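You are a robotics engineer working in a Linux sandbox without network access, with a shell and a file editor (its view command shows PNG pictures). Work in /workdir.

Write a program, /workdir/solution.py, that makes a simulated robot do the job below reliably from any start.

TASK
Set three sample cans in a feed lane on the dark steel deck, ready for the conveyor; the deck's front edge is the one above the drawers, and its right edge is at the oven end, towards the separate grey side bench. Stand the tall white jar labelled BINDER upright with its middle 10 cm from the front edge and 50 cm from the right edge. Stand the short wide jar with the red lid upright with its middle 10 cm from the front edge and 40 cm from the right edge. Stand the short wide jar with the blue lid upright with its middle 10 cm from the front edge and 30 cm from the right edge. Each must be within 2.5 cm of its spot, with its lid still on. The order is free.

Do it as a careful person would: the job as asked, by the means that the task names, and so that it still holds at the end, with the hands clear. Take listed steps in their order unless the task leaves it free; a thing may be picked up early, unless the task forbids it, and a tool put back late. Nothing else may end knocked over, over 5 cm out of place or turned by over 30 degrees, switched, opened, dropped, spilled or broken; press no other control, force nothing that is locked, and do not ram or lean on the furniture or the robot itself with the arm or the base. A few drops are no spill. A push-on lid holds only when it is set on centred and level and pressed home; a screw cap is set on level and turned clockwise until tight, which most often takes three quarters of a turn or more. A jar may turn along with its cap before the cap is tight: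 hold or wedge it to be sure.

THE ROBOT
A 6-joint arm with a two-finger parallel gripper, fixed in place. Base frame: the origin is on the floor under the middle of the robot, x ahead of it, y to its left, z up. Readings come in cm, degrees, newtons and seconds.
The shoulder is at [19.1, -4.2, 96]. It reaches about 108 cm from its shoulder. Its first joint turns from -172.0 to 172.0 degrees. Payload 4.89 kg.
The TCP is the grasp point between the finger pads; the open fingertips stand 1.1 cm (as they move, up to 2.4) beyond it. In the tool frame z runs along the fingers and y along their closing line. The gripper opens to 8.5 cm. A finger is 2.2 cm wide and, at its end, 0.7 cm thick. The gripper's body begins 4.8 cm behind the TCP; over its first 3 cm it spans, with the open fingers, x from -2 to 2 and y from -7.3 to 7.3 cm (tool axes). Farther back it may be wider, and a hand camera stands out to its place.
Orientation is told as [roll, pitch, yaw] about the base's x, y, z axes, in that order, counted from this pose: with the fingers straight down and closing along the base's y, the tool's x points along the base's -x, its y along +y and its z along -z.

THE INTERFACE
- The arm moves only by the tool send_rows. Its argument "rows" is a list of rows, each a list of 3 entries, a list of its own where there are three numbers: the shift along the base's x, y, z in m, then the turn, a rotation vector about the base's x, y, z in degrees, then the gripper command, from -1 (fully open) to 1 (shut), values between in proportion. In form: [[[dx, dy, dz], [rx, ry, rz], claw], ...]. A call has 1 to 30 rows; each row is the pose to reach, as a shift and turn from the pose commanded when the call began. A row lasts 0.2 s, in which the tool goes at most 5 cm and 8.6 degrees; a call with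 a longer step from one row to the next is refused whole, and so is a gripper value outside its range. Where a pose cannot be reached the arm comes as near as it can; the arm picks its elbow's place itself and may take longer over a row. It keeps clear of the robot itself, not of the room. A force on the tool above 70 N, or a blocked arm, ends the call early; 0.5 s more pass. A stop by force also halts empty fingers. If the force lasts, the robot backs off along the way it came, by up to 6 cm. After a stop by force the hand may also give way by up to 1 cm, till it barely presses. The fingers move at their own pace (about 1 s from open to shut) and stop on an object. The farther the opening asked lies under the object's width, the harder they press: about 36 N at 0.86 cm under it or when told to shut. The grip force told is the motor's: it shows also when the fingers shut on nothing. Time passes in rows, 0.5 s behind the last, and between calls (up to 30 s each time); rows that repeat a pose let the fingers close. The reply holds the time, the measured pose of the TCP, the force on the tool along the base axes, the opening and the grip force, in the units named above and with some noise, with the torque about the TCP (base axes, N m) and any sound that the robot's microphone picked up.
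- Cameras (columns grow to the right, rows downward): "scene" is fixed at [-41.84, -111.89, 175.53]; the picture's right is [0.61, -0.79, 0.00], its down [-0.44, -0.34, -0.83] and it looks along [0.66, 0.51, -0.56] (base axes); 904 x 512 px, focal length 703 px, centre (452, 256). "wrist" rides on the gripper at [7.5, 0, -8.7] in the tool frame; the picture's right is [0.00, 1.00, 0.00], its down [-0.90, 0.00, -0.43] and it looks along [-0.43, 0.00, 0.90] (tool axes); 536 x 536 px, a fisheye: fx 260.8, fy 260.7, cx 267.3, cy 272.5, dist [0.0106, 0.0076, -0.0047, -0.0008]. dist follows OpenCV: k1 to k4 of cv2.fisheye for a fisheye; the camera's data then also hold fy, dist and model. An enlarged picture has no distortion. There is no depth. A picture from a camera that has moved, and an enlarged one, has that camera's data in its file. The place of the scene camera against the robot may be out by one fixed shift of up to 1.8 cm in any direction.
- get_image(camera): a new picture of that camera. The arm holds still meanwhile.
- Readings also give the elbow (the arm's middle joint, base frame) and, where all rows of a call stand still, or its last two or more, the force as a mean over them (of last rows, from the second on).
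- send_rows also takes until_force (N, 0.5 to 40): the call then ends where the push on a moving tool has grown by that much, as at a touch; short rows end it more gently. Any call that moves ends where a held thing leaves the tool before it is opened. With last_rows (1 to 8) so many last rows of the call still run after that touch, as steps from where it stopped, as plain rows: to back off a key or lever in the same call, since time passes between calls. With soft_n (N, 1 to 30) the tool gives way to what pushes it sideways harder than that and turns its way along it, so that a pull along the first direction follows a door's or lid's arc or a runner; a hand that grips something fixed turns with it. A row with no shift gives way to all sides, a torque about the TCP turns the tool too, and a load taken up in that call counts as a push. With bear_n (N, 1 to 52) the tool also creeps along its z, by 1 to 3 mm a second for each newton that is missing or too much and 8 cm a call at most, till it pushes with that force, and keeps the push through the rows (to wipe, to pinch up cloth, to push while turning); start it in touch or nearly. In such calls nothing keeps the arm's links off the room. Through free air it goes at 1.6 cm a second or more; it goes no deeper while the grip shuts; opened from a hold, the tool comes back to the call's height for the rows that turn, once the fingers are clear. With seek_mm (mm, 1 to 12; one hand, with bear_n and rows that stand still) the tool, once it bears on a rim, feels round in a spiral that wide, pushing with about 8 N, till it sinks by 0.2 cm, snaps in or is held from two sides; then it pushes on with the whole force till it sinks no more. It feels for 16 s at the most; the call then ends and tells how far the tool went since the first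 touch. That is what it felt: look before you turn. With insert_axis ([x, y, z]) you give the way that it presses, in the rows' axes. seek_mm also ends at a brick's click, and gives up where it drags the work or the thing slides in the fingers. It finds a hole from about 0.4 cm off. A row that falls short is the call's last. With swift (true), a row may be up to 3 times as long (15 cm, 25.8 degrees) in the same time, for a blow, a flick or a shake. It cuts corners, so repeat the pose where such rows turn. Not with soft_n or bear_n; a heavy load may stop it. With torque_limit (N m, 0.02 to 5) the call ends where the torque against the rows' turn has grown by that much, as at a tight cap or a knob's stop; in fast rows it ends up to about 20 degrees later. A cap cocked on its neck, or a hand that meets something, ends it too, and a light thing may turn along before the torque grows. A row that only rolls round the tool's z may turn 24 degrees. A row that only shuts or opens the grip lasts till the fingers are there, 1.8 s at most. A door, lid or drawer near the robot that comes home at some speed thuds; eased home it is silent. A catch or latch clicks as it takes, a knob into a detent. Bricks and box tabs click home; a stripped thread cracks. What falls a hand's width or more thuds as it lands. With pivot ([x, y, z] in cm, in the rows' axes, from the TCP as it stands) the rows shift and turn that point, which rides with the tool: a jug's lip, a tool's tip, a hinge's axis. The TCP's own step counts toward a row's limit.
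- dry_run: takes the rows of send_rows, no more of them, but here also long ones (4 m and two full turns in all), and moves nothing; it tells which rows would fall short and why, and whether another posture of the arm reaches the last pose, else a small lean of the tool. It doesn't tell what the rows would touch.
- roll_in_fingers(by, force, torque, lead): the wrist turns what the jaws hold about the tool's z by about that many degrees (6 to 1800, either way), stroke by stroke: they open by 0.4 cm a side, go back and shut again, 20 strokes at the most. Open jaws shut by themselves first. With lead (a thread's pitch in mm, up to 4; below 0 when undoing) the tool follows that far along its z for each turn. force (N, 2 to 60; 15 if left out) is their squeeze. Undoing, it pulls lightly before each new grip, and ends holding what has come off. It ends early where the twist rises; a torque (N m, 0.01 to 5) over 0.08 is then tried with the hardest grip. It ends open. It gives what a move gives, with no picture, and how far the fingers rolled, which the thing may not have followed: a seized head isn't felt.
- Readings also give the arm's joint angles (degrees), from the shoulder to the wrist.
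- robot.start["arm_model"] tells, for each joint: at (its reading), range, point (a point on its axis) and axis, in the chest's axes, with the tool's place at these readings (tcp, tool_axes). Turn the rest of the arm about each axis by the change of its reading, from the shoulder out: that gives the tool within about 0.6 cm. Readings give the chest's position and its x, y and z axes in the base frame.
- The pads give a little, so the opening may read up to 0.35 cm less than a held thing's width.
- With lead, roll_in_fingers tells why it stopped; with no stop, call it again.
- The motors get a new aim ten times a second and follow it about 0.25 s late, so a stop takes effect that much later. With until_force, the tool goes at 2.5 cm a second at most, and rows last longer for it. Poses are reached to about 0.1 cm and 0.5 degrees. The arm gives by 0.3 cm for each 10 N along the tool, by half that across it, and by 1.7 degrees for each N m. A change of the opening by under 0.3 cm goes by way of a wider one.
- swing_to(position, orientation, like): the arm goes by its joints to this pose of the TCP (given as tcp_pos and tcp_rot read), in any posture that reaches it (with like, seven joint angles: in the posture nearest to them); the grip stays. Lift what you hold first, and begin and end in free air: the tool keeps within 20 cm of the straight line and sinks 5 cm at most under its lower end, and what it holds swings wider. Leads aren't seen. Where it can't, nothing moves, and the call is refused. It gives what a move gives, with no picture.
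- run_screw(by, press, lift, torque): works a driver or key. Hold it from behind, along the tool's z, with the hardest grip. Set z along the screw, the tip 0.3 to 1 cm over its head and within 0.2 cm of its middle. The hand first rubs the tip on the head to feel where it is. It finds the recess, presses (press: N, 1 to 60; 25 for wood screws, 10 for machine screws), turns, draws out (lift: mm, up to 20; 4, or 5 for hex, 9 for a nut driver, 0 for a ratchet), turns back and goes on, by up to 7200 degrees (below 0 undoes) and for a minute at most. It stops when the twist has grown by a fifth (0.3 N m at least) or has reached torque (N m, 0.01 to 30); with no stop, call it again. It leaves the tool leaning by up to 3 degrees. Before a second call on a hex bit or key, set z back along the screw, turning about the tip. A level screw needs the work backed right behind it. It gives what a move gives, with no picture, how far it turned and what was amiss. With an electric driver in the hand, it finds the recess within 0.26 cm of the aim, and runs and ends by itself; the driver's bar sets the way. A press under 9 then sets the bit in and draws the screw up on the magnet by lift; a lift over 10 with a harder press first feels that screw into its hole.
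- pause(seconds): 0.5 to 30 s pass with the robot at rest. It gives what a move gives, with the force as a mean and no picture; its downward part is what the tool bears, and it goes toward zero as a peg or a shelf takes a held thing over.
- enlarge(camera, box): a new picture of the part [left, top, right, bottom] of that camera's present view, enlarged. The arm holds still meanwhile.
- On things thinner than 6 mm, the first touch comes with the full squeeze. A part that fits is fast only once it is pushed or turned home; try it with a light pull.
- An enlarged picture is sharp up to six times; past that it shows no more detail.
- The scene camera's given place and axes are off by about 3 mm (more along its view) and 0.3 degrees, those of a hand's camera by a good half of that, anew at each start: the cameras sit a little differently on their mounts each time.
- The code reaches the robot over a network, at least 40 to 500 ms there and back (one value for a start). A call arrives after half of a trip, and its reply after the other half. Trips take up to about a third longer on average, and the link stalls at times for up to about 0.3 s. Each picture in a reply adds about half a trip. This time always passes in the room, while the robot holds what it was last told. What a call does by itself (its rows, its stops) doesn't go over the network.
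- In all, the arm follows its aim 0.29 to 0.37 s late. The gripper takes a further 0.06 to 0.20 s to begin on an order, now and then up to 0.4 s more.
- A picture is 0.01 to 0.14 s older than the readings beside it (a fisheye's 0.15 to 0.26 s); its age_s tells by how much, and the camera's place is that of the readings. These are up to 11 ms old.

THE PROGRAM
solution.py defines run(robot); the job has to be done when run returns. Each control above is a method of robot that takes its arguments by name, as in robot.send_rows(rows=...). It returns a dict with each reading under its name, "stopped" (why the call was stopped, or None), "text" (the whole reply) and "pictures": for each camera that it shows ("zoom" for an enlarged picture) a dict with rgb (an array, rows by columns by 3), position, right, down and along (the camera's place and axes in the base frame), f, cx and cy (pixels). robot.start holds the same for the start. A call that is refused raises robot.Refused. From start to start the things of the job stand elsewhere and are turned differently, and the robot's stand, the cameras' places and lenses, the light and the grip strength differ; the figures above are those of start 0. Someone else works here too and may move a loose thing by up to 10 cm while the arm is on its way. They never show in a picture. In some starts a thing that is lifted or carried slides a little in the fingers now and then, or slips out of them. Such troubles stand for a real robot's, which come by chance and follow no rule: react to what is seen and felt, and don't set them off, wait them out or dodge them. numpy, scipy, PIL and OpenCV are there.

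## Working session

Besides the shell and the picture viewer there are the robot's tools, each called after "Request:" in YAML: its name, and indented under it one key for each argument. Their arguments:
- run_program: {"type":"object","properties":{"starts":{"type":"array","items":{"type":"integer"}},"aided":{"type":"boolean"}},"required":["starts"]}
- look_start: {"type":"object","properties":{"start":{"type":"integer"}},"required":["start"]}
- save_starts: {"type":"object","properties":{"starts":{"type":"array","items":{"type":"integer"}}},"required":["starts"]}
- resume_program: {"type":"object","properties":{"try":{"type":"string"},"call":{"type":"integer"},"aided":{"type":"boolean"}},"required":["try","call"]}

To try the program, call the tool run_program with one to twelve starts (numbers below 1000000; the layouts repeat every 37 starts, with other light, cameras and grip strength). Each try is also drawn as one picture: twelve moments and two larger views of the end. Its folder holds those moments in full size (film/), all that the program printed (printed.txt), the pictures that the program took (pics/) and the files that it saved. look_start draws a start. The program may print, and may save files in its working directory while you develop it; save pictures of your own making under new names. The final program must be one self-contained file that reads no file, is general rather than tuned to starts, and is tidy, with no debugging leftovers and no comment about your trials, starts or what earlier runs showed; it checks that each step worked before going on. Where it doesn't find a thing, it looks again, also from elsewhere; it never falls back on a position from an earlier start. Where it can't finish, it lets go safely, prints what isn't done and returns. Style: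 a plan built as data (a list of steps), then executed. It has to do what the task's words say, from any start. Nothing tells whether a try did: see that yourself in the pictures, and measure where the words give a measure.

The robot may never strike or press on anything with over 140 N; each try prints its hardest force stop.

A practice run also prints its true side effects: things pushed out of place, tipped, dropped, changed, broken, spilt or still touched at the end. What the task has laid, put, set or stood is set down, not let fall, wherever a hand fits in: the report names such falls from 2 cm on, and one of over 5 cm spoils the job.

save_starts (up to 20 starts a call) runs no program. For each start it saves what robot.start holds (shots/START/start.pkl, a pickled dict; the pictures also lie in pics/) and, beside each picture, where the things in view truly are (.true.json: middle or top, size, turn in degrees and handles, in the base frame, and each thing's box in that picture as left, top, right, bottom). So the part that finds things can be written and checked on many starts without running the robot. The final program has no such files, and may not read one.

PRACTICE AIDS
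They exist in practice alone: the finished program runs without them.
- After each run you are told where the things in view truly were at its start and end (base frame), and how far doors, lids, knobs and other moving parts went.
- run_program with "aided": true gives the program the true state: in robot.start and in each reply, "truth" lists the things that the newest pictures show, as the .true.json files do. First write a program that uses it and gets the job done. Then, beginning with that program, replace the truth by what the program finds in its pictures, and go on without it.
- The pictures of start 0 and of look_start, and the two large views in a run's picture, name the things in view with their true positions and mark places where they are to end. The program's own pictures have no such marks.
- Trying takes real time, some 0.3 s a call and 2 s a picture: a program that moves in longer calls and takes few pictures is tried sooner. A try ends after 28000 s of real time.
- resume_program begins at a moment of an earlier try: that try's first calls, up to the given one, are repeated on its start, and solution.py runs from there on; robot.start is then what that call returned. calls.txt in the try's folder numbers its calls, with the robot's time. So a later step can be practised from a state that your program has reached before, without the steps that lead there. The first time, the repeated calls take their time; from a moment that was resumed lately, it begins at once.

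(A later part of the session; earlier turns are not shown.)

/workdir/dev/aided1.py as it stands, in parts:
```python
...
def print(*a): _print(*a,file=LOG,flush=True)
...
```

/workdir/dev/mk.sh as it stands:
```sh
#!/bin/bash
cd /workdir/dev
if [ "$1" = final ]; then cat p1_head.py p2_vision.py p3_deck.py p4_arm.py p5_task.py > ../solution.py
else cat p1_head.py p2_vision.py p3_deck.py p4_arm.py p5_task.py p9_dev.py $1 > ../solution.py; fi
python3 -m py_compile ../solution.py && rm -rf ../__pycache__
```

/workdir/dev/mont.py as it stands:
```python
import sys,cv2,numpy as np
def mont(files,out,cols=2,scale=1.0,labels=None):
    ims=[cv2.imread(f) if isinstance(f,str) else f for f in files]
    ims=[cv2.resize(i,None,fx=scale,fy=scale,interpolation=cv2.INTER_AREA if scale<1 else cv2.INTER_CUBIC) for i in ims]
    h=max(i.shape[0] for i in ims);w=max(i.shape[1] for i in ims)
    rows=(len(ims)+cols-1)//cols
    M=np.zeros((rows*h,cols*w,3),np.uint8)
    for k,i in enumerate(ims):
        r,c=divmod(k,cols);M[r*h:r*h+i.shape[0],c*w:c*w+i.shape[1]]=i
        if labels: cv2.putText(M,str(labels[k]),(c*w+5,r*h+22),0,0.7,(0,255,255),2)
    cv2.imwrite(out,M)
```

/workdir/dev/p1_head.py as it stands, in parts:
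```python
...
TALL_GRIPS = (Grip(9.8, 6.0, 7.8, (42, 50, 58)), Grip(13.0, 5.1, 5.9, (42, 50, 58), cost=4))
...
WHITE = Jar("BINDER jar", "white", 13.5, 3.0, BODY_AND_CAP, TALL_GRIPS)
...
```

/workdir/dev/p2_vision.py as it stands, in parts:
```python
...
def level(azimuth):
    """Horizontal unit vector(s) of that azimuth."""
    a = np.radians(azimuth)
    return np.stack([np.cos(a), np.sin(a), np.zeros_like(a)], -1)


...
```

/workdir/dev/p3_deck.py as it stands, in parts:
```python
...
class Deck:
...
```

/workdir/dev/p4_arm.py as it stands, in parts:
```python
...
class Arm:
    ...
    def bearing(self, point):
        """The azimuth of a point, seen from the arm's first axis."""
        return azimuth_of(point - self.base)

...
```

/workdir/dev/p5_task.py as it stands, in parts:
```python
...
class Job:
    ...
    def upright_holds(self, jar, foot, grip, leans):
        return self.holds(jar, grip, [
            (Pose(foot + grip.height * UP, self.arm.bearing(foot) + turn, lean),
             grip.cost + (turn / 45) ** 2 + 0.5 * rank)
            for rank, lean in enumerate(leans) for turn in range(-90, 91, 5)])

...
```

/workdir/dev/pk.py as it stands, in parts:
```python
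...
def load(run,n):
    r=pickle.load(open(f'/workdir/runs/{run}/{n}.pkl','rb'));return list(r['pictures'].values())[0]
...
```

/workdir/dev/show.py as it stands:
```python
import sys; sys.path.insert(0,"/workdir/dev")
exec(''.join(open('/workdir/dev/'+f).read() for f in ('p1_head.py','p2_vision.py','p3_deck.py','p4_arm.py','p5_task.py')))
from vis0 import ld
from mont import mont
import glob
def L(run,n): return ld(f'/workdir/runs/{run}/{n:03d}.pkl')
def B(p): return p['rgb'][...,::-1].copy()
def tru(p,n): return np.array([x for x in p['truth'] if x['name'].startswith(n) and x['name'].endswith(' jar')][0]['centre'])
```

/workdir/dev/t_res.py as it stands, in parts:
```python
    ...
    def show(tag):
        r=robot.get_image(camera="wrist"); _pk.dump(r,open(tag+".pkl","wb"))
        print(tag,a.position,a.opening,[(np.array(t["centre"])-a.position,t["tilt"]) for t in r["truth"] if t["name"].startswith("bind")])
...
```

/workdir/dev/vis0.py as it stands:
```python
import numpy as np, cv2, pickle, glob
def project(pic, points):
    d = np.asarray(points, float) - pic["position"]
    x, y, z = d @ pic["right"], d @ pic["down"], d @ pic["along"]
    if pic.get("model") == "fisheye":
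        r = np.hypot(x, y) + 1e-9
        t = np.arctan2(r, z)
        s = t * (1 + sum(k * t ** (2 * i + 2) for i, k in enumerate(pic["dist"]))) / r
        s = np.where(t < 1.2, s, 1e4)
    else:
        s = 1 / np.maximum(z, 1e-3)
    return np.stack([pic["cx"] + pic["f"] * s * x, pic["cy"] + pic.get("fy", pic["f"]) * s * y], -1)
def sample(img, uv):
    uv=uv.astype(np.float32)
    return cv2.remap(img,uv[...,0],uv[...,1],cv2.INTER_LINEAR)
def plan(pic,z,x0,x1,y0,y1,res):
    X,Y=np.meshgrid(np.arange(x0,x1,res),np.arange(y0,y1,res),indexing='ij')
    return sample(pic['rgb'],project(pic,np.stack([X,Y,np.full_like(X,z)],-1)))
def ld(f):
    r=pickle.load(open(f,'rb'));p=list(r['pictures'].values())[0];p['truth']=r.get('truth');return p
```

Request:
run_program:
  starts: [510024,510021]
  aided: true

```text
start 510024: the program ran to its end; ended at 311 s after 123 calls; force stops 0; side effects: none; picture: runs/031_start510024/film.png
truly, at the start (base frame, cm): binder jar middle [92.9, 32.1, 86.6], turned 120.0 degrees; front deck strip top [34.0, -30.0, 80.0], turned -90.0 degrees; iron ore jar middle [51.5, -27.4, 83.1], turned -90.0 degrees; limestone jar middle [51.5, -35.9, 83.1], turned -90.0 degrees; vial cap middle [50.1, -5.6, 86.5], turned -90.0 degrees; vial cap middle [50.1, -9.8, 86.5], turned -90.0 degrees; vial cap middle [50.1, -14.0, 86.5], turned -90.0 degrees; emergency stop button middle [61.0, 3.0, 87.4], slid to 0.0 (shut 0.0, open 0.8); rear mixer button middle [52.9, 2.6, 85.6], slid to -0.0 (shut 0.0, open 0.4); vial cap middle [50.1, -18.2, 86.5], turned -90.0 degrees; blank vial middle [54.3, -5.6, 83.5], turned -90.0 degrees; blank vial middle [54.3, -9.8, 83.5], turned -90.0 degrees; small vial rack middle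 [52.2, -11.9, 82.1], turned -90.0 degrees; front mixer button middle [52.9, 7.4, 85.6], slid to -0.0 (shut 0.0, open 0.4); rejected sample vial middle [50.1, -18.2, 83.5], turned -90.0 degrees; steel sample cup middle [65.0, -7.4, 82.0], turned -90.0 degrees
truly, at the end (base frame, cm): binder jar middle [30.8, -62.5, 86.6], turned 85.0 degrees; front deck strip top [34.0, -30.0, 80.0], turned -90.0 degrees; iron ore jar middle [51.5, -27.4, 83.1], turned -90.0 degrees; limestone jar middle [51.5, -35.9, 83.1], turned -90.0 degrees; jar cap middle [30.8, -62.5, 92.6], turned 85.0 degrees; sponge middle [53.0, -53.4, 81.6]; jar lid middle [51.5, -35.9, 85.9], turned -90.0 degrees; sample spoon middle [55.0, -44.9, 80.7], turned 0.0 degrees; oven door middle [63.6, -77.1, 114.4], turned to 0.0 degrees (shut 0.0, open 110.0)
truly, parts that move: emergency stop button slides from 0 (shut) to 8 (open) mm: 0 at the start, 0 to 0 on the way, 0 at the end; rear mixer button slides from 0 (shut) to 4 (open) mm: -0 at the start, -0 to -0 on the way, -0 at the end; front mixer button slides from 0 (shut) to 4 (open) mm: -0 at the start, -0 to -0 on the way, -0 at the end; bench scale tare button slides from 0 (shut) to 2 (open) mm: -0 at the start, -0 to -0 on the way, -0 at the end; oven door turns from 0 (shut) to 110 (open) degrees: 0 at the start, 0 to 0 on the way, 0 at the end; oven temperature dial turns from 0 (shut) to 270 (open) degrees: 0 at the start, 0 to 0 on the way, 0 at the end; oven switch turns from 0 (shut) to 60 (open) degrees: 0 at the start, 0 to 0 on the way, 0 at the end; grams dial turns from 0 (shut) to 100 (open) degrees: 0 at the start, 0 to 0 on the way, 0 at the end
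deck [  21.04 -112.87] yaw 0.14
done
to (71, 146.5) az 62 lean 42
done
to (73.5, 149) az 87 lean 42
done
to (65, 145.5) az 42 lean 42
done

start 510021: the program crashed; ended at 150 s after 61 calls; force stops 0; side effects: none; picture: runs/031_start510021/film.png
truly, at the start (base frame, cm): binder jar middle [91.9, 31.7, 86.6], turned 37.0 degrees; front deck strip top [34.0, -25.0, 80.0], turned -90.0 degrees; iron ore jar middle [51.5, -21.6, 83.1], turned -90.0 degrees; limestone jar middle [51.5, -30.1, 83.1], turned -90.0 degrees; vial cap middle [50.1, -12.4, 86.5], turned -90.0 degrees; jar lid middle [51.5, -21.6, 85.9], turned -90.0 degrees; vial cap middle [50.1, -8.2, 86.5], turned -90.0 degrees; vial cap middle [50.1, -4.0, 86.5], turned -90.0 degrees; jar lid middle [51.5, -30.1, 85.9], turned -90.0 degrees; rejected sample vial middle [50.1, -12.4, 83.5], turned -90.0 degrees; dosed sample vial middle [50.1, -8.2, 83.5], turned -90.0 degrees; vial cap middle [50.1, 0.2, 86.5], turned -90.0 degrees; sample vial middle [50.1, -4.0, 83.5], turned -90.0 degrees; small vial rack middle [52.2, -6.1, 82.1], turned -90.0 degrees; blank vial middle [54.3, -4.0, 83.5], turned -90.0 degrees; sample vial middle [50.1, 0.2, 83.5], turned -90.0 degrees
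truly, at the end (base frame, cm): binder jar middle [31.1, -58.1, 86.6], turned -30.0 degrees; front deck strip top [34.0, -25.0, 80.0], turned -90.0 degrees; iron ore jar middle [51.5, -21.6, 83.1], turned -90.0 degrees; limestone jar middle [51.5, -30.1, 83.1], turned -90.0 degrees; jar cap middle [31.1, -58.1, 92.6], turned -30.0 degrees; oven door middle [63.6, -72.1, 114.4], turned to 0.0 degrees (shut 0.0, open 110.0); sponge middle [53.0, -47.6, 81.6]; jar lid middle [51.5, -30.1, 85.9], turned -90.0 degrees; sample spoon middle [55.0, -39.1, 80.7], turned 0.0 degrees
truly, parts that move: bench scale tare button slides from 0 (shut) to 2 (open) mm: -0 at the start, -0 to -0 on the way, -0 at the end; oven door turns from 0 (shut) to 110 (open) degrees: 0 at the start, 0 to 0 on the way, 0 at the end; oven temperature dial turns from 0 (shut) to 270 (open) degrees: 0 at the start, 0 to 0 on the way, 0 at the end; oven switch turns from 0 (shut) to 60 (open) degrees: 0 at the start, 0 to 0 on the way, 0 at the end; emergency stop button slides from 0 (shut) to 8 (open) mm: 0 at the start, 0 to 0 on the way, 0 at the end; grams dial turns from 0 (shut) to 100 (open) degrees: 0 at the start, 0 to 0 on the way, 0 at the end; main switch turns from 0 (shut) to 90 (open) degrees: 90 at the start, 90 to 90 on the way, 90 at the end; doser dial turns from 0 (shut) to 135 (open) degrees: 0 at the start, 0 to 0 on the way, 0 at the end
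deck [  20.97 -108.03] yaw -0.09
done
to (71, 146.5) az 64 lean 42
done
Traceback (most recent call last):
  File "solution.py", line 985, in run
    target = J.standing_pose(WHITE, J.deck.point(*place), hold.grip, hold.pose.lean)
  File "solution.py", line 742, in standing_pose
    raise Trouble(f"the place for the {jar.name} is out of reach")
<run_path>.Trouble: the place for the BINDER jar is out of reach
```

```bash
cd /workdir; cat > dev/t_margin.py <<'E'
import sys,pickle,json,os
exec(open('/workdir/dev/show.py').read())
class R: pass
rob=R(); rob.start=pickle.load(open('/workdir/shots/0/start.pkl','rb'))
J=Job(rob); lay={}
def walk(x):
    if isinstance(x,dict):
        if 'name' in x: yield x
        else:
            for v in x.values(): yield from walk(v)
    elif isinstance(x,list):
        for v in x: yield from walk(v)
for f in glob.glob('/workdir/shots/*/**/*.true.json',recursive=True):
    n=int(f.split('/')[3])%37
    for t in walk(json.load(open(f))):
        p=t.get('top') if t['name'].startswith('front deck') and t.get('top') else t.get('centre',t.get('middle'))
        lay.setdefault(n,{})[t['name']]=p
out=[]
for n in sorted(lay):
    d=lay[n]
    if 'binder jar' not in d or 'front deck strip' not in d: out.append(f'{n}:?'); continue
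    s=d['front deck strip']; w=np.array([*d['binder jar'][:2],80.]); worst=999; look=1
    for dx,dy in ((1,1),(1,-1),(-1,1),(-1,-1)):
        J.deck=Deck(np.array([s[0]-13+dx,s[1]-83+dy,80.]),level(0.))
        worst=min(worst,len(J.upright_holds(WHITE,w+0.5*level(J.arm.bearing(w)),TALL_GRIPS[0],(42,50,58))))
    out.append(f'{n}:{worst}')
print(' '.join(out))
E
python3 dev/t_margin.py
```

```text
0:90 1:12 2:99 3:8 4:72 5:83 6:76 7:29 8:75 9:8 10:79 11:95 12:16 13:63 14:89 15:55 16:29 17:60 18:39 19:45 20:106 21:48 22:91 23:36 24:66 25:33 26:60 27:6 28:88 29:60 30:17 31:62 32:100 33:73 34:60 35:37 36:55
```

```bash
cd /workdir; dev/mk.sh final; cp solution.py dev/final_v4.py; diff dev/final_v3.py solution.py; awk 'length>120' solution.py; grep -n "open(\|truth\|_log\|pickle" solution.py; python3 -c "
print([(s,s%37) for s in (510036,510061,510046,510048,510054,510063,510072,510057,510050,510058,510065,510040)])"
```

```text
552c552
< WRIST_ROOM = 7.0         # between the hand's axis and a fixture
---
> HAND_ROOM = (4.0, 7.0)   # between the hand's axis and a fixture: at the fingertips, and from their roots back
615,616c615,617
<         spine = np.linspace(pose.position, pose.backed(self.arm.hand_length + STANDOFF).position, 15)
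<         return min(self.deck.gap(spine, corners).min() for corners in FIXTURES) > WRIST_ROOM and self.arm.reaches(pose)
---
>         back = np.linspace(0, self.arm.hand_length + STANDOFF, 15)
>         spine, room = pose.position - np.outer(back, pose.axes[:, 2]), np.interp(back, (0, 4.8), HAND_ROOM)
>         return all(np.all(self.deck.gap(spine, corners) > room) for corners in FIXTURES) and self.arm.reaches(pose)
[(510036, 28), (510061, 16), (510046, 1), (510048, 3), (510054, 9), (510063, 18), (510072, 27), (510057, 12), (510050, 5), (510058, 13), (510065, 20), (510040, 32)]
```

Request:
run_program:
  starts: [510036,510061,510046,510048,510054,510063,510072,510057,510050,510058,510065,510040]

```text
start 510036: the program ran to its end; ended at 148 s after 65 calls; force stops 0; side effects: none; picture: runs/032_start510036/film.png
truly, at the start (base frame, cm): binder jar middle [98.8, -11.6, 86.6], turned 114.0 degrees; front deck strip top [34.0, -30.0, 80.0], turned -90.0 degrees; iron ore jar middle [51.5, -33.5, 83.1], turned -90.0 degrees; limestone jar middle [51.5, -42.0, 83.1], turned -90.0 degrees; vial cap middle [50.1, -20.1, 86.5], turned -90.0 degrees; vial cap middle [50.1, -15.9, 86.5], turned -90.0 degrees; vial cap middle [50.1, -24.3, 86.5], turned -90.0 degrees; vial cap middle [50.1, -11.7, 86.5], turned -90.0 degrees; dosed sample vial middle [50.1, -20.1, 83.5], turned -90.0 degrees; sample vial middle [50.1, -15.9, 83.5], turned -90.0 degrees; rejected sample vial middle [50.1, -24.3, 83.5], turned -90.0 degrees; sample vial middle [50.1, -11.7, 83.5], turned -90.0 degrees; blank vial middle [54.3, -15.9, 83.5], turned -90.0 degrees; small vial rack middle [52.2, -18.0, 82.1], turned -90.0 degrees; blank vial middle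 [54.3, -11.7, 83.5], turned -90.0 degrees; jar lid middle [51.5, -33.5, 85.9], turned -90.0 degrees
truly, at the end (base frame, cm): binder jar middle [30.7, -62.8, 86.6], turned 46.0 degrees; front deck strip top [34.0, -30.0, 80.0], turned -90.0 degrees; iron ore jar middle [31.0, -72.9, 83.1], turned -125.0 degrees; limestone jar middle [31.0, -82.9, 83.1], turned -120.0 degrees; jar cap middle [30.7, -62.8, 92.6], turned 46.0 degrees; jar lid middle [31.0, -72.9, 85.9], turned -125.0 degrees; jar lid middle [31.0, -82.9, 85.9], turned -120.0 degrees; sponge middle [53.0, -59.5, 81.6]; sample spoon middle [55.0, -51.0, 80.7], turned 0.0 degrees; oven door middle [63.6, -77.1, 114.4], turned to 0.0 degrees (shut 0.0, open 110.0)
truly, parts that move: oven door turns from 0 (shut) to 110 (open) degrees: 0 at the start, 0 to 0 on the way, 0 at the end; oven temperature dial turns from 0 (shut) to 270 (open) degrees: 0 at the start, 0 to 0 on the way, 0 at the end; oven switch turns from 0 (shut) to 60 (open) degrees: 0 at the start, 0 to 0 on the way, 0 at the end; bench scale tare button slides from 0 (shut) to 2 (open) mm: -0 at the start, -0 to -0 on the way, -0 at the end; flux cupboard door turns from 0 (shut) to 110 (open) degrees: 0 at the start, 0 to 0 on the way, 0 at the end; cup drawer slides from 0 (shut) to 400 (open) mm: 0 at the start, 0 to 0 on the way, 0 at the end; emergency stop button slides from 0 (shut) to 8 (open) mm: 0 at the start, 0 to 0 on the way, 0 at the end; front mixer button slides from 0 (shut) to 4 (open) mm: -0 at the start, -0 to -0 on the way, -0 at the end
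The jar with the blue lid stands on its spot.
The jar with the red lid stands on its spot.
The BINDER jar stands on its spot.

start 510061: the program ran to its end; ended at 154 s after 65 calls; force stops 0; side effects: none; picture: runs/032_start510061/film.png
truly, at the start (base frame, cm): binder jar middle [92.9, 32.1, 86.6], turned 120.0 degrees; front deck strip top [34.0, -30.0, 80.0], turned -90.0 degrees; iron ore jar middle [51.5, -27.4, 83.1], turned -90.0 degrees; limestone jar middle [51.5, -35.9, 83.1], turned -90.0 degrees; vial cap middle [50.1, -18.2, 86.5], turned -90.0 degrees; vial cap middle [50.1, -14.0, 86.5], turned -90.0 degrees; vial cap middle [50.1, -9.8, 86.5], turned -90.0 degrees; jar lid middle [51.5, -27.4, 85.9], turned -90.0 degrees; vial cap middle [50.1, -5.6, 86.5], turned -90.0 degrees; rejected sample vial middle [50.1, -18.2, 83.5], turned -90.0 degrees; blank vial middle [54.3, -9.8, 83.5], turned -90.0 degrees; dosed sample vial middle [50.1, -14.0, 83.5], turned -90.0 degrees; small vial rack middle [52.2, -11.9, 82.1], turned -90.0 degrees; sample vial middle [50.1, -9.8, 83.5], turned -90.0 degrees; blank vial middle [54.3, -5.6, 83.5], turned -90.0 degrees; sample vial middle [50.1, -5.6, 83.5], turned -90.0 degrees
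truly, at the end (base frame, cm): binder jar middle [30.5, -63.1, 86.6], turned 29.0 degrees; front deck strip top [34.0, -30.0, 80.0], turned -90.0 degrees; iron ore jar middle [30.5, -73.0, 83.1], turned -130.0 degrees; limestone jar middle [30.5, -83.0, 83.1], turned -125.0 degrees; jar cap middle [30.5, -63.1, 92.6], turned 29.0 degrees; jar lid middle [30.5, -73.0, 85.9], turned -130.0 degrees; jar lid middle [30.5, -83.0, 85.9], turned -125.0 degrees; sponge middle [53.0, -53.4, 81.6]; sample spoon middle [55.0, -44.9, 80.7], turned 0.0 degrees; oven door middle [63.6, -77.1, 114.4], turned to 0.0 degrees (shut 0.0, open 110.0)
truly, parts that move: bench scale tare button slides from 0 (shut) to 2 (open) mm: -0 at the start, -0 to -0 on the way, -0 at the end; oven door turns from 0 (shut) to 110 (open) degrees: 0 at the start, 0 to 0 on the way, 0 at the end; oven temperature dial turns from 0 (shut) to 270 (open) degrees: 0 at the start, 0 to 0 on the way, 0 at the end; oven switch turns from 0 (shut) to 60 (open) degrees: 0 at the start, 0 to 0 on the way, 0 at the end; cup drawer slides from 0 (shut) to 400 (open) mm: 0 at the start, 0 to 0 on the way, 0 at the end; flux cupboard door turns from 0 (shut) to 110 (open) degrees: 0 at the start, 0 to 0 on the way, 0 at the end; emergency stop button slides from 0 (shut) to 8 (open) mm: 0 at the start, 0 to 0 on the way, 0 at the end; front mixer button slides from 0 (shut) to 4 (open) mm: -0 at the start, -0 to -0 on the way, -0 at the end
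The jar with the blue lid stands on its spot.
The jar with the red lid stands on its spot.
The BINDER jar stands on its spot.

start 510046: the program ran to its end; ended at 156 s after 65 calls; force stops 0; side effects: none; picture: runs/032_start510046/film.png
truly, at the start (base frame, cm): binder jar middle [107.5, 30.9, 86.6], turned 84.0 degrees; front deck strip top [34.0, -30.0, 80.0], turned -90.0 degrees; iron ore jar middle [51.5, -25.6, 83.1], turned -90.0 degrees; limestone jar middle [51.5, -34.1, 83.1], turned -90.0 degrees; vial cap middle [50.1, -8.0, 86.5], turned -90.0 degrees; vial cap middle [50.1, -3.8, 86.5], turned -90.0 degrees; vial cap middle [50.1, -12.2, 86.5], turned -90.0 degrees; vial cap middle [50.1, -16.4, 86.5], turned -90.0 degrees; emergency stop button middle [61.0, 3.0, 87.4], slid to 0.0 (shut 0.0, open 0.8); blank vial middle [54.3, -8.0, 83.5], turned -90.0 degrees; rear mixer button middle [52.9, 2.6, 85.6], slid to -0.0 (shut 0.0, open 0.4); blank vial middle [54.3, -3.8, 83.5], turned -90.0 degrees; small vial rack middle [52.2, -10.1, 82.1], turned -90.0 degrees; rejected sample vial middle [50.1, -16.4, 83.5], turned -90.0 degrees; front mixer button middle [52.9, 7.4, 85.6], slid to -0.0 (shut 0.0, open 0.4); steel sample cup middle [65.0, -5.6, 82.0], turned -90.0 degrees
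truly, at the end (base frame, cm): binder jar middle [30.9, -63.5, 86.6], turned 0.0 degrees; front deck strip top [34.0, -30.0, 80.0], turned -90.0 degrees; iron ore jar middle [30.7, -72.9, 83.1], turned -131.0 degrees; limestone jar middle [30.7, -82.8, 83.1], turned -127.0 degrees; jar cap middle [30.9, -63.5, 92.6], turned 0.0 degrees; jar lid middle [30.7, -72.9, 85.9], turned -131.0 degrees; jar lid middle [30.7, -82.8, 85.9], turned -127.0 degrees; sponge middle [53.0, -51.6, 81.6]; oven door middle [63.6, -77.1, 114.4], turned to 0.0 degrees (shut 0.0, open 110.0); sample spoon middle [55.0, -43.1, 80.7], turned 0.0 degrees
truly, parts that move: emergency stop button slides from 0 (shut) to 8 (open) mm: 0 at the start, 0 to 0 on the way, 0 at the end; rear mixer button slides from 0 (shut) to 4 (open) mm: -0 at the start, -0 to -0 on the way, -0 at the end; front mixer button slides from 0 (shut) to 4 (open) mm: -0 at the start, -0 to -0 on the way, -0 at the end; bench scale tare button slides from 0 (shut) to 2 (open) mm: -0 at the start, -0 to -0 on the way, -0 at the end; oven door turns from 0 (shut) to 110 (open) degrees: 0 at the start, 0 to 0 on the way, 0 at the end; oven temperature dial turns from 0 (shut) to 270 (open) degrees: 0 at the start, 0 to 0 on the way, 0 at the end; oven switch turns from 0 (shut) to 60 (open) degrees: 0 at the start, 0 to 0 on the way, 0 at the end; cup drawer slides from 0 (shut) to 400 (open) mm: 0 at the start, 0 to 0 on the way, 0 at the end
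The jar with the blue lid stands on its spot.
The jar with the red lid stands on its spot.
The BINDER jar stands on its spot.

start 510048: the program ran to its end; ended at 152 s after 65 calls; force stops 0; side effects: none; picture: runs/032_start510048/film.png
truly, at the start (base frame, cm): binder jar middle [108.0, 26.0, 86.6], turned -32.0 degrees; front deck strip top [34.0, -40.0, 80.0], turned -90.0 degrees; iron ore jar middle [51.5, -35.8, 83.1], turned -90.0 degrees; limestone jar middle [51.5, -44.3, 83.1], turned -90.0 degrees
truly, at the end (base frame, cm): binder jar middle [30.9, -72.4, 86.6], turned -117.0 degrees; front deck strip top [34.0, -40.0, 80.0], turned -90.0 degrees; iron ore jar middle [30.7, -82.7, 83.1], turned -125.0 degrees; limestone jar middle [30.7, -92.7, 83.1], turned -122.0 degrees; jar cap middle [30.9, -72.4, 92.6], turned -117.0 degrees; jar lid middle [30.7, -82.7, 85.9], turned -125.0 degrees; jar lid middle [30.7, -92.7, 85.9], turned -122.0 degrees; sponge middle [53.0, -61.8, 81.6]; oven door middle [63.6, -87.1, 114.4], turned to 0.0 degrees (shut 0.0, open 110.0); sample spoon middle [55.0, -53.3, 80.7], turned 0.0 degrees
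truly, parts that move: rear mixer button slides from 0 (shut) to 4 (open) mm: -0 at the start, -0 to -0 on the way, -0 at the end; oven door turns from 0 (shut) to 110 (open) degrees: 0 at the start, 0 to 0 on the way, 0 at the end; oven temperature dial turns from 0 (shut) to 270 (open) degrees: 0 at the start, 0 to 0 on the way, 0 at the end; oven switch turns from 0 (shut) to 60 (open) degrees: 0 at the start, 0 to 0 on the way, 0 at the end; bench scale tare button slides from 0 (shut) to 2 (open) mm: -0 at the start, -0 to -0 on the way, -0 at the end; cup drawer slides from 0 (shut) to 400 (open) mm: 0 at the start, 0 to 0 on the way, 0 at the end; flux cupboard door turns from 0 (shut) to 110 (open) degrees: 0 at the start, 0 to 0 on the way, 0 at the end; emergency stop button slides from 0 (shut) to 8 (open) mm: 0 at the start, 0 to 0 on the way, 0 at the end
The jar with the blue lid stands on its spot.
The jar with the red lid stands on its spot.
The BINDER jar stands on its spot.

start 510054: the program ran to its end; ended at 145 s after 65 calls; force stops 0; side effects: none; picture: runs/032_start510054/film.png
truly, at the start (base frame, cm): binder jar middle [112.3, -8.5, 86.6], turned -179.0 degrees; front deck strip top [34.0, -30.0, 80.0], turned -90.0 degrees; iron ore jar middle [51.5, -33.2, 83.1], turned -90.0 degrees; limestone jar middle [51.5, -41.7, 83.1], turned -90.0 degrees; vial cap middle [50.1, -11.4, 86.5], turned -90.0 degrees; vial cap middle [50.1, -15.6, 86.5], turned -90.0 degrees; vial cap middle [50.1, -19.8, 86.5], turned -90.0 degrees; vial cap middle [50.1, -24.0, 86.5], turned -90.0 degrees; sample vial middle [50.1, -11.4, 83.5], turned -90.0 degrees; sample vial middle [50.1, -15.6, 83.5], turned -90.0 degrees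; dosed sample vial middle [50.1, -19.8, 83.5], turned -90.0 degrees; blank vial middle [54.3, -11.4, 83.5], turned -90.0 degrees; blank vial middle [54.3, -15.6, 83.5], turned -90.0 degrees; small vial rack middle [52.2, -17.7, 82.1], turned -90.0 degrees; rejected sample vial middle [50.1, -24.0, 83.5], turned -90.0 degrees; rear mixer button middle [52.9, 2.6, 85.6], slid to -0.0 (shut 0.0, open 0.4)
truly, at the end (base frame, cm): binder jar middle [30.8, -63.3, 86.6], turned 96.0 degrees; front deck strip top [34.0, -30.0, 80.0], turned -90.0 degrees; iron ore jar middle [30.7, -73.1, 83.1], turned -126.0 degrees; limestone jar middle [30.7, -82.9, 83.1], turned -122.0 degrees; jar cap middle [30.8, -63.3, 92.6], turned 96.0 degrees; jar lid middle [30.7, -73.1, 85.9], turned -126.0 degrees; jar lid middle [30.7, -82.9, 85.9], turned -122.0 degrees; sponge middle [53.0, -59.2, 81.6]; sample spoon middle [55.0, -50.7, 80.7], turned 0.0 degrees; oven door middle [63.6, -77.1, 114.4], turned to 0.0 degrees (shut 0.0, open 110.0)
truly, parts that move: rear mixer button slides from 0 (shut) to 4 (open) mm: -0 at the start, -0 to -0 on the way, -0 at the end; oven door turns from 0 (shut) to 110 (open) degrees: 0 at the start, 0 to 0 on the way, 0 at the end; oven temperature dial turns from 0 (shut) to 270 (open) degrees: 0 at the start, 0 to 0 on the way, 0 at the end; oven switch turns from 0 (shut) to 60 (open) degrees: 0 at the start, 0 to 0 on the way, 0 at the end; bench scale tare button slides from 0 (shut) to 2 (open) mm: -0 at the start, -0 to -0 on the way, -0 at the end; flux cupboard door turns from 0 (shut) to 110 (open) degrees: 0 at the start, 0 to 0 on the way, 0 at the end; cup drawer slides from 0 (shut) to 400 (open) mm: 0 at the start, 0 to 0 on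 the way, 0 at the end; emergency stop button slides from 0 (shut) to 8 (open) mm: 0 at the start, 0 to 0 on the way, 0 at the end
The jar with the blue lid stands on its spot.
The jar with the red lid stands on its spot.
The BINDER jar stands on its spot.

start 510063: the program ran to its end; ended at 141 s after 65 calls; force stops 0; side effects: none; picture: runs/032_start510063/film.png
truly, at the start (base frame, cm): binder jar middle [108.9, 10.5, 86.6], turned 167.0 degrees; front deck strip top [34.0, -30.0, 80.0], turned -90.0 degrees; iron ore jar middle [51.5, -27.0, 83.1], turned -90.0 degrees; limestone jar middle [51.5, -35.5, 83.1], turned -90.0 degrees
truly, at the end (base frame, cm): binder jar middle [30.9, -62.8, 86.6], turned 88.0 degrees; front deck strip top [34.0, -30.0, 80.0], turned -90.0 degrees; iron ore jar middle [31.0, -73.1, 83.1], turned -130.0 degrees; limestone jar middle [30.7, -82.8, 83.1], turned -125.0 degrees; jar cap middle [30.9, -62.8, 92.6], turned 88.0 degrees; jar lid middle [31.0, -73.1, 85.9], turned -130.0 degrees; jar lid middle [30.7, -82.8, 85.9], turned -125.0 degrees; sponge middle [53.0, -53.0, 81.6]; sample spoon middle [55.0, -44.5, 80.7], turned 0.0 degrees; oven door middle [63.6, -77.1, 114.4], turned to 0.0 degrees (shut 0.0, open 110.0)
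truly, parts that move: bench scale tare button slides from 0 (shut) to 2 (open) mm: -0 at the start, -0 to -0 on the way, -0 at the end; oven door turns from 0 (shut) to 110 (open) degrees: 0 at the start, 0 to 0 on the way, 0 at the end; oven temperature dial turns from 0 (shut) to 270 (open) degrees: 0 at the start, 0 to 0 on the way, 0 at the end; oven switch turns from 0 (shut) to 60 (open) degrees: 0 at the start, 0 to 0 on the way, 0 at the end; cup drawer slides from 0 (shut) to 400 (open) mm: 0 at the start, 0 to 0 on the way, 0 at the end; flux cupboard door turns from 0 (shut) to 110 (open) degrees: 0 at the start, 0 to 0 on the way, 0 at the end; emergency stop button slides from 0 (shut) to 8 (open) mm: 0 at the start, 0 to 0 on the way, 0 at the end; grams dial turns from 0 (shut) to 100 (open) degrees: 0 at the start, 0 to 0 on the way, 0 at the end
The jar with the blue lid stands on its spot.
The jar with the red lid stands on its spot.
The BINDER jar stands on its spot.

start 510072: the program ran to its end; ended at 147 s after 65 calls; force stops 0; side effects: none; picture: runs/032_start510072/film.png
truly, at the start (base frame, cm): binder jar middle [104.1, 37.6, 86.6], turned -123.0 degrees; front deck strip top [34.0, -30.0, 80.0], turned -90.0 degrees; iron ore jar middle [51.5, -29.0, 83.1], turned -90.0 degrees; limestone jar middle [51.5, -37.5, 83.1], turned -90.0 degrees; vial cap middle [50.1, -15.6, 86.5], turned -90.0 degrees; vial cap middle [50.1, -19.8, 86.5], turned -90.0 degrees; vial cap middle [50.1, -11.4, 86.5], turned -90.0 degrees; vial cap middle [50.1, -7.2, 86.5], turned -90.0 degrees; blank vial middle [54.3, -11.4, 83.5], turned -90.0 degrees; jar lid middle [51.5, -29.0, 85.9], turned -90.0 degrees; small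 vial rack middle [52.2, -13.5, 82.1], turned -90.0 degrees; blank vial middle [54.3, -7.2, 83.5], turned -90.0 degrees; emergency stop button middle [61.0, 3.0, 87.4], slid to 0.0 (shut 0.0, open 0.8); rear mixer button middle [52.9, 2.6, 85.6], slid to -0.0 (shut 0.0, open 0.4); steel sample cup middle [65.0, -9.0, 82.0], turned -90.0 degrees; jar lid middle [51.5, -37.5, 85.9], turned -90.0 degrees
truly, at the end (base frame, cm): binder jar middle [31.1, -63.0, 86.6], turned 144.0 degrees; front deck strip top [34.0, -30.0, 80.0], turned -90.0 degrees; iron ore jar middle [30.9, -72.8, 83.1], turned -119.0 degrees; limestone jar middle [31.0, -82.8, 83.1], turned -124.0 degrees; jar cap middle [31.1, -63.0, 92.6], turned 144.0 degrees; jar lid middle [30.9, -72.8, 85.9], turned -119.0 degrees; jar lid middle [31.0, -82.8, 85.9], turned -124.0 degrees; sponge middle [53.0, -55.0, 81.6]; sample spoon middle [55.0, -46.5, 80.7], turned 0.0 degrees; oven door middle [63.6, -77.1, 114.4], turned to 0.0 degrees (shut 0.0, open 110.0)
truly, parts that move: emergency stop button slides from 0 (shut) to 8 (open) mm: 0 at the start, 0 to 0 on the way, 0 at the end; rear mixer button slides from 0 (shut) to 4 (open) mm: -0 at the start, -0 to -0 on the way, -0 at the end; bench scale tare button slides from 0 (shut) to 2 (open) mm: -0 at the start, -0 to -0 on the way, -0 at the end; oven door turns from 0 (shut) to 110 (open) degrees: 0 at the start, 0 to 0 on the way, 0 at the end; oven temperature dial turns from 0 (shut) to 270 (open) degrees: 0 at the start, 0 to 0 on the way, 0 at the end; oven switch turns from 0 (shut) to 60 (open) degrees: 0 at the start, 0 to 0 on the way, 0 at the end; cup drawer slides from 0 (shut) to 400 (open) mm: 0 at the start, 0 to 0 on the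 way, 0 at the end; flux cupboard door turns from 0 (shut) to 110 (open) degrees: 0 at the start, 0 to 0 on the way, 0 at the end
The jar with the blue lid stands on its spot.
The jar with the red lid stands on its spot.
The BINDER jar stands on its spot.

start 510057: the program ran to its end; ended at 141 s after 65 calls; force stops 0; side effects: none; picture: runs/032_start510057/film.png
truly, at the start (base frame, cm): binder jar middle [111.3, 11.2, 86.6], turned -46.0 degrees; front deck strip top [34.0, -40.0, 80.0], turned -90.0 degrees; iron ore jar middle [51.5, -36.4, 83.1], turned -90.0 degrees; limestone jar middle [51.5, -44.9, 83.1], turned -90.0 degrees; emergency stop button middle [61.0, -7.0, 87.4], slid to 0.0 (shut 0.0, open 0.8); rear mixer button middle [52.9, -7.4, 85.6], slid to -0.0 (shut 0.0, open 0.4); vial cap middle [50.1, -14.6, 86.5], turned -90.0 degrees; front mixer button middle [52.9, -2.6, 85.6], slid to -0.0 (shut 0.0, open 0.4); vial cap middle [50.1, -18.8, 86.5], turned -90.0 degrees; dose button middle [52.9, 2.2, 85.6], slid to -0.0 (shut 0.0, open 0.4); blank vial middle [54.3, -14.6, 83.5], turned -90.0 degrees; vial cap middle [50.1, -23.0, 86.5], turned -90.0 degrees; blank vial middle [54.3, -18.8, 83.5], turned -90.0 degrees; sample vial middle [50.1, -18.8, 83.5], turned -90.0 degrees; grams dial middle [52.9, 7.8, 86.0], turned to 0.0 degrees (shut 0.0, open 100.0); small vial rack middle [52.2, -20.9, 82.1], turned -90.0 degrees
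truly, at the end (base frame, cm): binder jar middle [30.8, -73.0, 86.6], turned -124.0 degrees; front deck strip top [34.0, -40.0, 80.0], turned -90.0 degrees; iron ore jar middle [30.8, -82.8, 83.1], turned -124.0 degrees; limestone jar middle [30.7, -93.1, 83.1], turned -121.0 degrees; jar cap middle [30.8, -73.0, 92.6], turned -124.0 degrees; jar lid middle [30.8, -82.8, 85.9], turned -124.0 degrees; jar lid middle [30.7, -93.1, 85.9], turned -121.0 degrees; sponge middle [53.0, -62.4, 81.6]; oven door middle [63.6, -87.1, 114.4], turned to 0.0 degrees (shut 0.0, open 110.0); sample spoon middle [55.0, -53.9, 80.7], turned 0.0 degrees
truly, parts that move: emergency stop button slides from 0 (shut) to 8 (open) mm: 0 at the start, 0 to 0 on the way, 0 at the end; rear mixer button slides from 0 (shut) to 4 (open) mm: -0 at the start, -0 to -0 on the way, -0 at the end; front mixer button slides from 0 (shut) to 4 (open) mm: -0 at the start, -0 to -0 on the way, -0 at the end; dose button slides from 0 (shut) to 4 (open) mm: -0 at the start, -0 to -0 on the way, -0 at the end; grams dial turns from 0 (shut) to 100 (open) degrees: 0 at the start, 0 to 0 on the way, 0 at the end; oven door turns from 0 (shut) to 110 (open) degrees: 0 at the start, 0 to 0 on the way, 0 at the end; oven temperature dial turns from 0 (shut) to 270 (open) degrees: 0 at the start, 0 to 0 on the way, 0 at the end; oven switch turns from 0 (shut) to 60 (open) degrees: 0 at the start, 0 to 0 on the way, 0 at the end
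The jar with the blue lid stands on its spot.
The jar with the red lid stands on its spot.
The BINDER jar stands on its spot.

start 510050: the program ran to its end; ended at 147 s after 65 calls; force stops 0; side effects: none; picture: runs/032_start510050/film.png
truly, at the start (base frame, cm): binder jar middle [95.1, 3.7, 86.6], turned 95.0 degrees; front deck strip top [34.0, -35.0, 80.0], turned -90.0 degrees; iron ore jar middle [51.5, -31.3, 83.1], turned -90.0 degrees; limestone jar middle [51.5, -39.8, 83.1], turned -90.0 degrees; emergency stop button middle [61.0, -2.0, 87.4], slid to 0.0 (shut 0.0, open 0.8); vial cap middle [50.1, -9.5, 86.5], turned -90.0 degrees; vial cap middle [50.1, -13.7, 86.5], turned -90.0 degrees; vial cap middle [50.1, -17.9, 86.5], turned -90.0 degrees; rear mixer button middle [52.9, -2.4, 85.6], slid to -0.0 (shut 0.0, open 0.4); vial cap middle [50.1, -22.1, 86.5], turned -90.0 degrees; blank vial middle [54.3, -9.5, 83.5], turned -90.0 degrees; blank vial middle [54.3, -13.7, 83.5], turned -90.0 degrees; front mixer button middle [52.9, 2.4, 85.6], slid to -0.0 (shut 0.0, open 0.4); small vial rack middle [52.2, -15.8, 82.1], turned -90.0 degrees; steel sample cup middle [65.0, -11.3, 82.0], turned -90.0 degrees; rejected sample vial middle [50.1, -22.1, 83.5], turned -90.0 degrees
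truly, at the end (base frame, cm): binder jar middle [30.9, -67.4, 86.6], turned 27.0 degrees; front deck strip top [34.0, -35.0, 80.0], turned -90.0 degrees; iron ore jar middle [31.0, -77.7, 83.1], turned -128.0 degrees; limestone jar middle [30.9, -87.6, 83.1], turned -123.0 degrees; jar cap middle [30.9, -67.4, 92.6], turned 27.0 degrees; jar lid middle [31.0, -77.7, 85.9], turned -128.0 degrees; jar lid middle [30.9, -87.6, 85.9], turned -123.0 degrees; sponge middle [53.0, -57.3, 81.6]; sample spoon middle [55.0, -48.8, 80.7], turned 0.0 degrees; oven door middle [63.6, -82.1, 114.4], turned to 0.0 degrees (shut 0.0, open 110.0)
truly, parts that move: emergency stop button slides from 0 (shut) to 8 (open) mm: 0 at the start, 0 to 0 on the way, 0 at the end; rear mixer button slides from 0 (shut) to 4 (open) mm: -0 at the start, -0 to -0 on the way, -0 at the end; front mixer button slides from 0 (shut) to 4 (open) mm: -0 at the start, -0 to -0 on the way, -0 at the end; bench scale tare button slides from 0 (shut) to 2 (open) mm: -0 at the start, -0 to -0 on the way, -0 at the end; oven door turns from 0 (shut) to 110 (open) degrees: 0 at the start, 0 to 0 on the way, 0 at the end; oven temperature dial turns from 0 (shut) to 270 (open) degrees: 0 at the start, 0 to 0 on the way, 0 at the end; oven switch turns from 0 (shut) to 60 (open) degrees: 0 at the start, 0 to 0 on the way, 0 at the end; cup drawer slides from 0 (shut) to 400 (open) mm: 0 at the start, 0 to 0 on the way, 0 at the end
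The jar with the blue lid stands on its spot.
The jar with the red lid stands on its spot.
The BINDER jar stands on its spot.

start 510058: the program ran to its end; ended at 168 s after 65 calls; force stops 0; side effects: none; picture: runs/032_start510058/film.png
truly, at the start (base frame, cm): binder jar middle [91.9, 31.7, 86.6], turned 37.0 degrees; front deck strip top [34.0, -25.0, 80.0], turned -90.0 degrees; iron ore jar middle [51.5, -21.6, 83.1], turned -90.0 degrees; limestone jar middle [51.5, -30.1, 83.1], turned -90.0 degrees; jar lid middle [51.5, -21.6, 85.9], turned -90.0 degrees; jar lid middle [51.5, -30.1, 85.9], turned -90.0 degrees; vial cap middle [50.1, -12.4, 86.5], turned -90.0 degrees; vial cap middle [50.1, -8.2, 86.5], turned -90.0 degrees; rejected sample vial middle [50.1, -12.4, 83.5], turned -90.0 degrees; vial cap middle [50.1, -4.0, 86.5], turned -90.0 degrees; dosed sample vial middle [50.1, -8.2, 83.5], turned -90.0 degrees; bench scale tare button middle [61.9, -23.1, 81.9], slid to -0.0 (shut 0.0, open 0.2); small vial rack middle [52.2, -6.1, 82.1], turned -90.0 degrees; porcelain crucible middle [64.0, -32.6, 82.0], turned -90.0 degrees; sample vial middle [50.1, -4.0, 83.5], turned -90.0 degrees; vial cap middle [50.1, 0.2, 86.5], turned -90.0 degrees
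truly, at the end (base frame, cm): binder jar middle [31.1, -58.0, 86.6], turned -52.0 degrees; front deck strip top [34.0, -25.0, 80.0], turned -90.0 degrees; iron ore jar middle [31.2, -68.0, 83.1], turned -134.0 degrees; limestone jar middle [31.3, -78.0, 83.1], turned -129.0 degrees; jar cap middle [31.1, -58.0, 92.6], turned -52.0 degrees; jar lid middle [31.2, -68.0, 85.9], turned -134.0 degrees; jar lid middle [31.3, -78.0, 85.9], turned -129.0 degrees; sponge middle [53.0, -47.6, 81.6]; oven door middle [63.6, -72.1, 114.4], turned to 0.0 degrees (shut 0.0, open 110.0); sample spoon middle [55.0, -39.1, 80.7], turned 0.0 degrees
truly, parts that move: bench scale tare button slides from 0 (shut) to 2 (open) mm: -0 at the start, -0 to -0 on the way, -0 at the end; oven door turns from 0 (shut) to 110 (open) degrees: 0 at the start, 0 to 0 on the way, 0 at the end; oven temperature dial turns from 0 (shut) to 270 (open) degrees: 0 at the start, 0 to 0 on the way, 0 at the end; oven switch turns from 0 (shut) to 60 (open) degrees: 0 at the start, 0 to 0 on the way, 0 at the end; cup drawer slides from 0 (shut) to 400 (open) mm: 0 at the start, 0 to 0 on the way, 0 at the end; flux cupboard door turns from 0 (shut) to 110 (open) degrees: 0 at the start, 0 to 0 on the way, 0 at the end; emergency stop button slides from 0 (shut) to 8 (open) mm: 0 at the start, 0 to 0 on the way, 0 at the end; grams dial turns from 0 (shut) to 100 (open) degrees: 0 at the start, 0 to 0 on the way, 0 at the end
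The jar with the blue lid stands on its spot.
The jar with the red lid stands on its spot.
The BINDER jar stands on its spot.

start 510065: the program ran to its end; ended at 152 s after 65 calls; force stops 0; side effects: none; picture: runs/032_start510065/film.png
truly, at the start (base frame, cm): binder jar middle [90.3, 2.7, 86.6], turned -173.0 degrees; front deck strip top [34.0, -30.0, 80.0], turned -90.0 degrees; iron ore jar middle [51.5, -25.7, 83.1], turned -90.0 degrees; limestone jar middle [51.5, -34.2, 83.1], turned -90.0 degrees; vial cap middle [50.1, -16.5, 86.5], turned -90.0 degrees; vial cap middle [50.1, -12.3, 86.5], turned -90.0 degrees; jar lid middle [51.5, -25.7, 85.9], turned -90.0 degrees; vial cap middle [50.1, -8.1, 86.5], turned -90.0 degrees; jar lid middle [51.5, -34.2, 85.9], turned -90.0 degrees; vial cap middle [50.1, -3.9, 86.5], turned -90.0 degrees; blank vial middle [54.3, -8.1, 83.5], turned -90.0 degrees; sample vial middle [50.1, -8.1, 83.5], turned -90.0 degrees; small vial rack middle [52.2, -10.2, 82.1], turned -90.0 degrees; bench scale tare button middle [61.9, -27.2, 81.9], slid to -0.0 (shut 0.0, open 0.2); blank vial middle [54.3, -3.9, 83.5], turned -90.0 degrees; sample vial middle [50.1, -3.9, 83.5], turned -90.0 degrees
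truly, at the end (base frame, cm): binder jar middle [31.1, -62.8, 86.6], turned 108.0 degrees; front deck strip top [34.0, -30.0, 80.0], turned -90.0 degrees; iron ore jar middle [30.9, -72.7, 83.1], turned -132.0 degrees; limestone jar middle [31.0, -82.7, 83.1], turned -126.0 degrees; jar cap middle [31.1, -62.8, 92.6], turned 108.0 degrees; jar lid middle [30.9, -72.7, 85.9], turned -132.0 degrees; jar lid middle [31.0, -82.7, 85.9], turned -126.0 degrees; sponge middle [53.0, -51.7, 81.6]; oven door middle [63.6, -77.1, 114.4], turned to 0.0 degrees (shut 0.0, open 110.0); sample spoon middle [55.0, -43.2, 80.7], turned 0.0 degrees
truly, parts that move: bench scale tare button slides from 0 (shut) to 2 (open) mm: -0 at the start, -0 to -0 on the way, -0 at the end; oven door turns from 0 (shut) to 110 (open) degrees: 0 at the start, 0 to 0 on the way, 0 at the end; oven temperature dial turns from 0 (shut) to 270 (open) degrees: 0 at the start, 0 to 0 on the way, 0 at the end; oven switch turns from 0 (shut) to 60 (open) degrees: 0 at the start, 0 to 0 on the way, 0 at the end; cup drawer slides from 0 (shut) to 400 (open) mm: 0 at the start, 0 to 0 on the way, 0 at the end; flux cupboard door turns from 0 (shut) to 110 (open) degrees: 0 at the start, 0 to 0 on the way, 0 at the end; emergency stop button slides from 0 (shut) to 8 (open) mm: 0 at the start, 0 to 0 on the way, 0 at the end; rear mixer button slides from 0 (shut) to 4 (open) mm: -0 at the start, -0 to -0 on the way, -0 at the end
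The jar with the blue lid stands on its spot.
The jar with the red lid stands on its spot.
The BINDER jar stands on its spot.

start 510040: the program ran to its end; ended at 175 s after 65 calls; force stops 0; side effects: none; picture: runs/032_start510040/film.png
truly, at the start (base frame, cm): binder jar middle [95.9, 3.8, 86.6], turned 173.0 degrees; front deck strip top [34.0, -25.0, 80.0], turned -90.0 degrees; iron ore jar middle [51.5, -20.5, 83.1], turned -90.0 degrees; limestone jar middle [51.5, -29.0, 83.1], turned -90.0 degrees; vial cap middle [50.1, -11.3, 86.5], turned -90.0 degrees; vial cap middle [50.1, -7.1, 86.5], turned -90.0 degrees; jar lid middle [51.5, -20.5, 85.9], turned -90.0 degrees; vial cap middle [50.1, -2.9, 86.5], turned -90.0 degrees; rejected sample vial middle [50.1, -11.3, 83.5], turned -90.0 degrees; dosed sample vial middle [50.1, -7.1, 83.5], turned -90.0 degrees; vial cap middle [50.1, 1.3, 86.5], turned -90.0 degrees; sample vial middle [50.1, -2.9, 83.5], turned -90.0 degrees; jar lid middle [51.5, -29.0, 85.9], turned -90.0 degrees; small vial rack middle [52.2, -5.0, 82.1], turned -90.0 degrees; blank vial middle [54.3, -2.9, 83.5], turned -90.0 degrees; sample vial middle [50.1, 1.3, 83.5], turned -90.0 degrees
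truly, at the end (base frame, cm): binder jar middle [30.9, -58.1, 86.6], turned 112.0 degrees; front deck strip top [34.0, -25.0, 80.0], turned -90.0 degrees; iron ore jar middle [30.8, -67.7, 83.1], turned -136.0 degrees; limestone jar middle [30.9, -77.8, 83.1], turned -130.0 degrees; jar cap middle [30.9, -58.1, 92.6], turned 112.0 degrees; jar lid middle [30.8, -67.7, 85.9], turned -136.0 degrees; jar lid middle [30.9, -77.8, 85.9], turned -130.0 degrees; sponge middle [53.0, -46.5, 81.6]; oven door middle [63.6, -72.1, 114.4], turned to 0.0 degrees (shut 0.0, open 110.0); sample spoon middle [55.0, -38.0, 80.7], turned 0.0 degrees
truly, parts that move: bench scale tare button slides from 0 (shut) to 2 (open) mm: -0 at the start, -0 to -0 on the way, -0 at the end; oven door turns from 0 (shut) to 110 (open) degrees: 0 at the start, 0 to 0 on the way, 0 at the end; oven temperature dial turns from 0 (shut) to 270 (open) degrees: 0 at the start, 0 to 0 on the way, 0 at the end; oven switch turns from 0 (shut) to 60 (open) degrees: 0 at the start, 0 to 0 on the way, 0 at the end; cup drawer slides from 0 (shut) to 400 (open) mm: 0 at the start, 0 to 0 on the way, 0 at the end; flux cupboard door turns from 0 (shut) to 110 (open) degrees: 0 at the start, 0 to 0 on the way, 0 at the end; emergency stop button slides from 0 (shut) to 8 (open) mm: 0 at the start, 0 to 0 on the way, 0 at the end; front mixer button slides from 0 (shut) to 4 (open) mm: -0 at the start, -0 to -0 on the way, -0 at the end
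The jar with the blue lid stands on its spot.
The jar with the red lid stands on its spot.
The BINDER jar stands on its spot.
```

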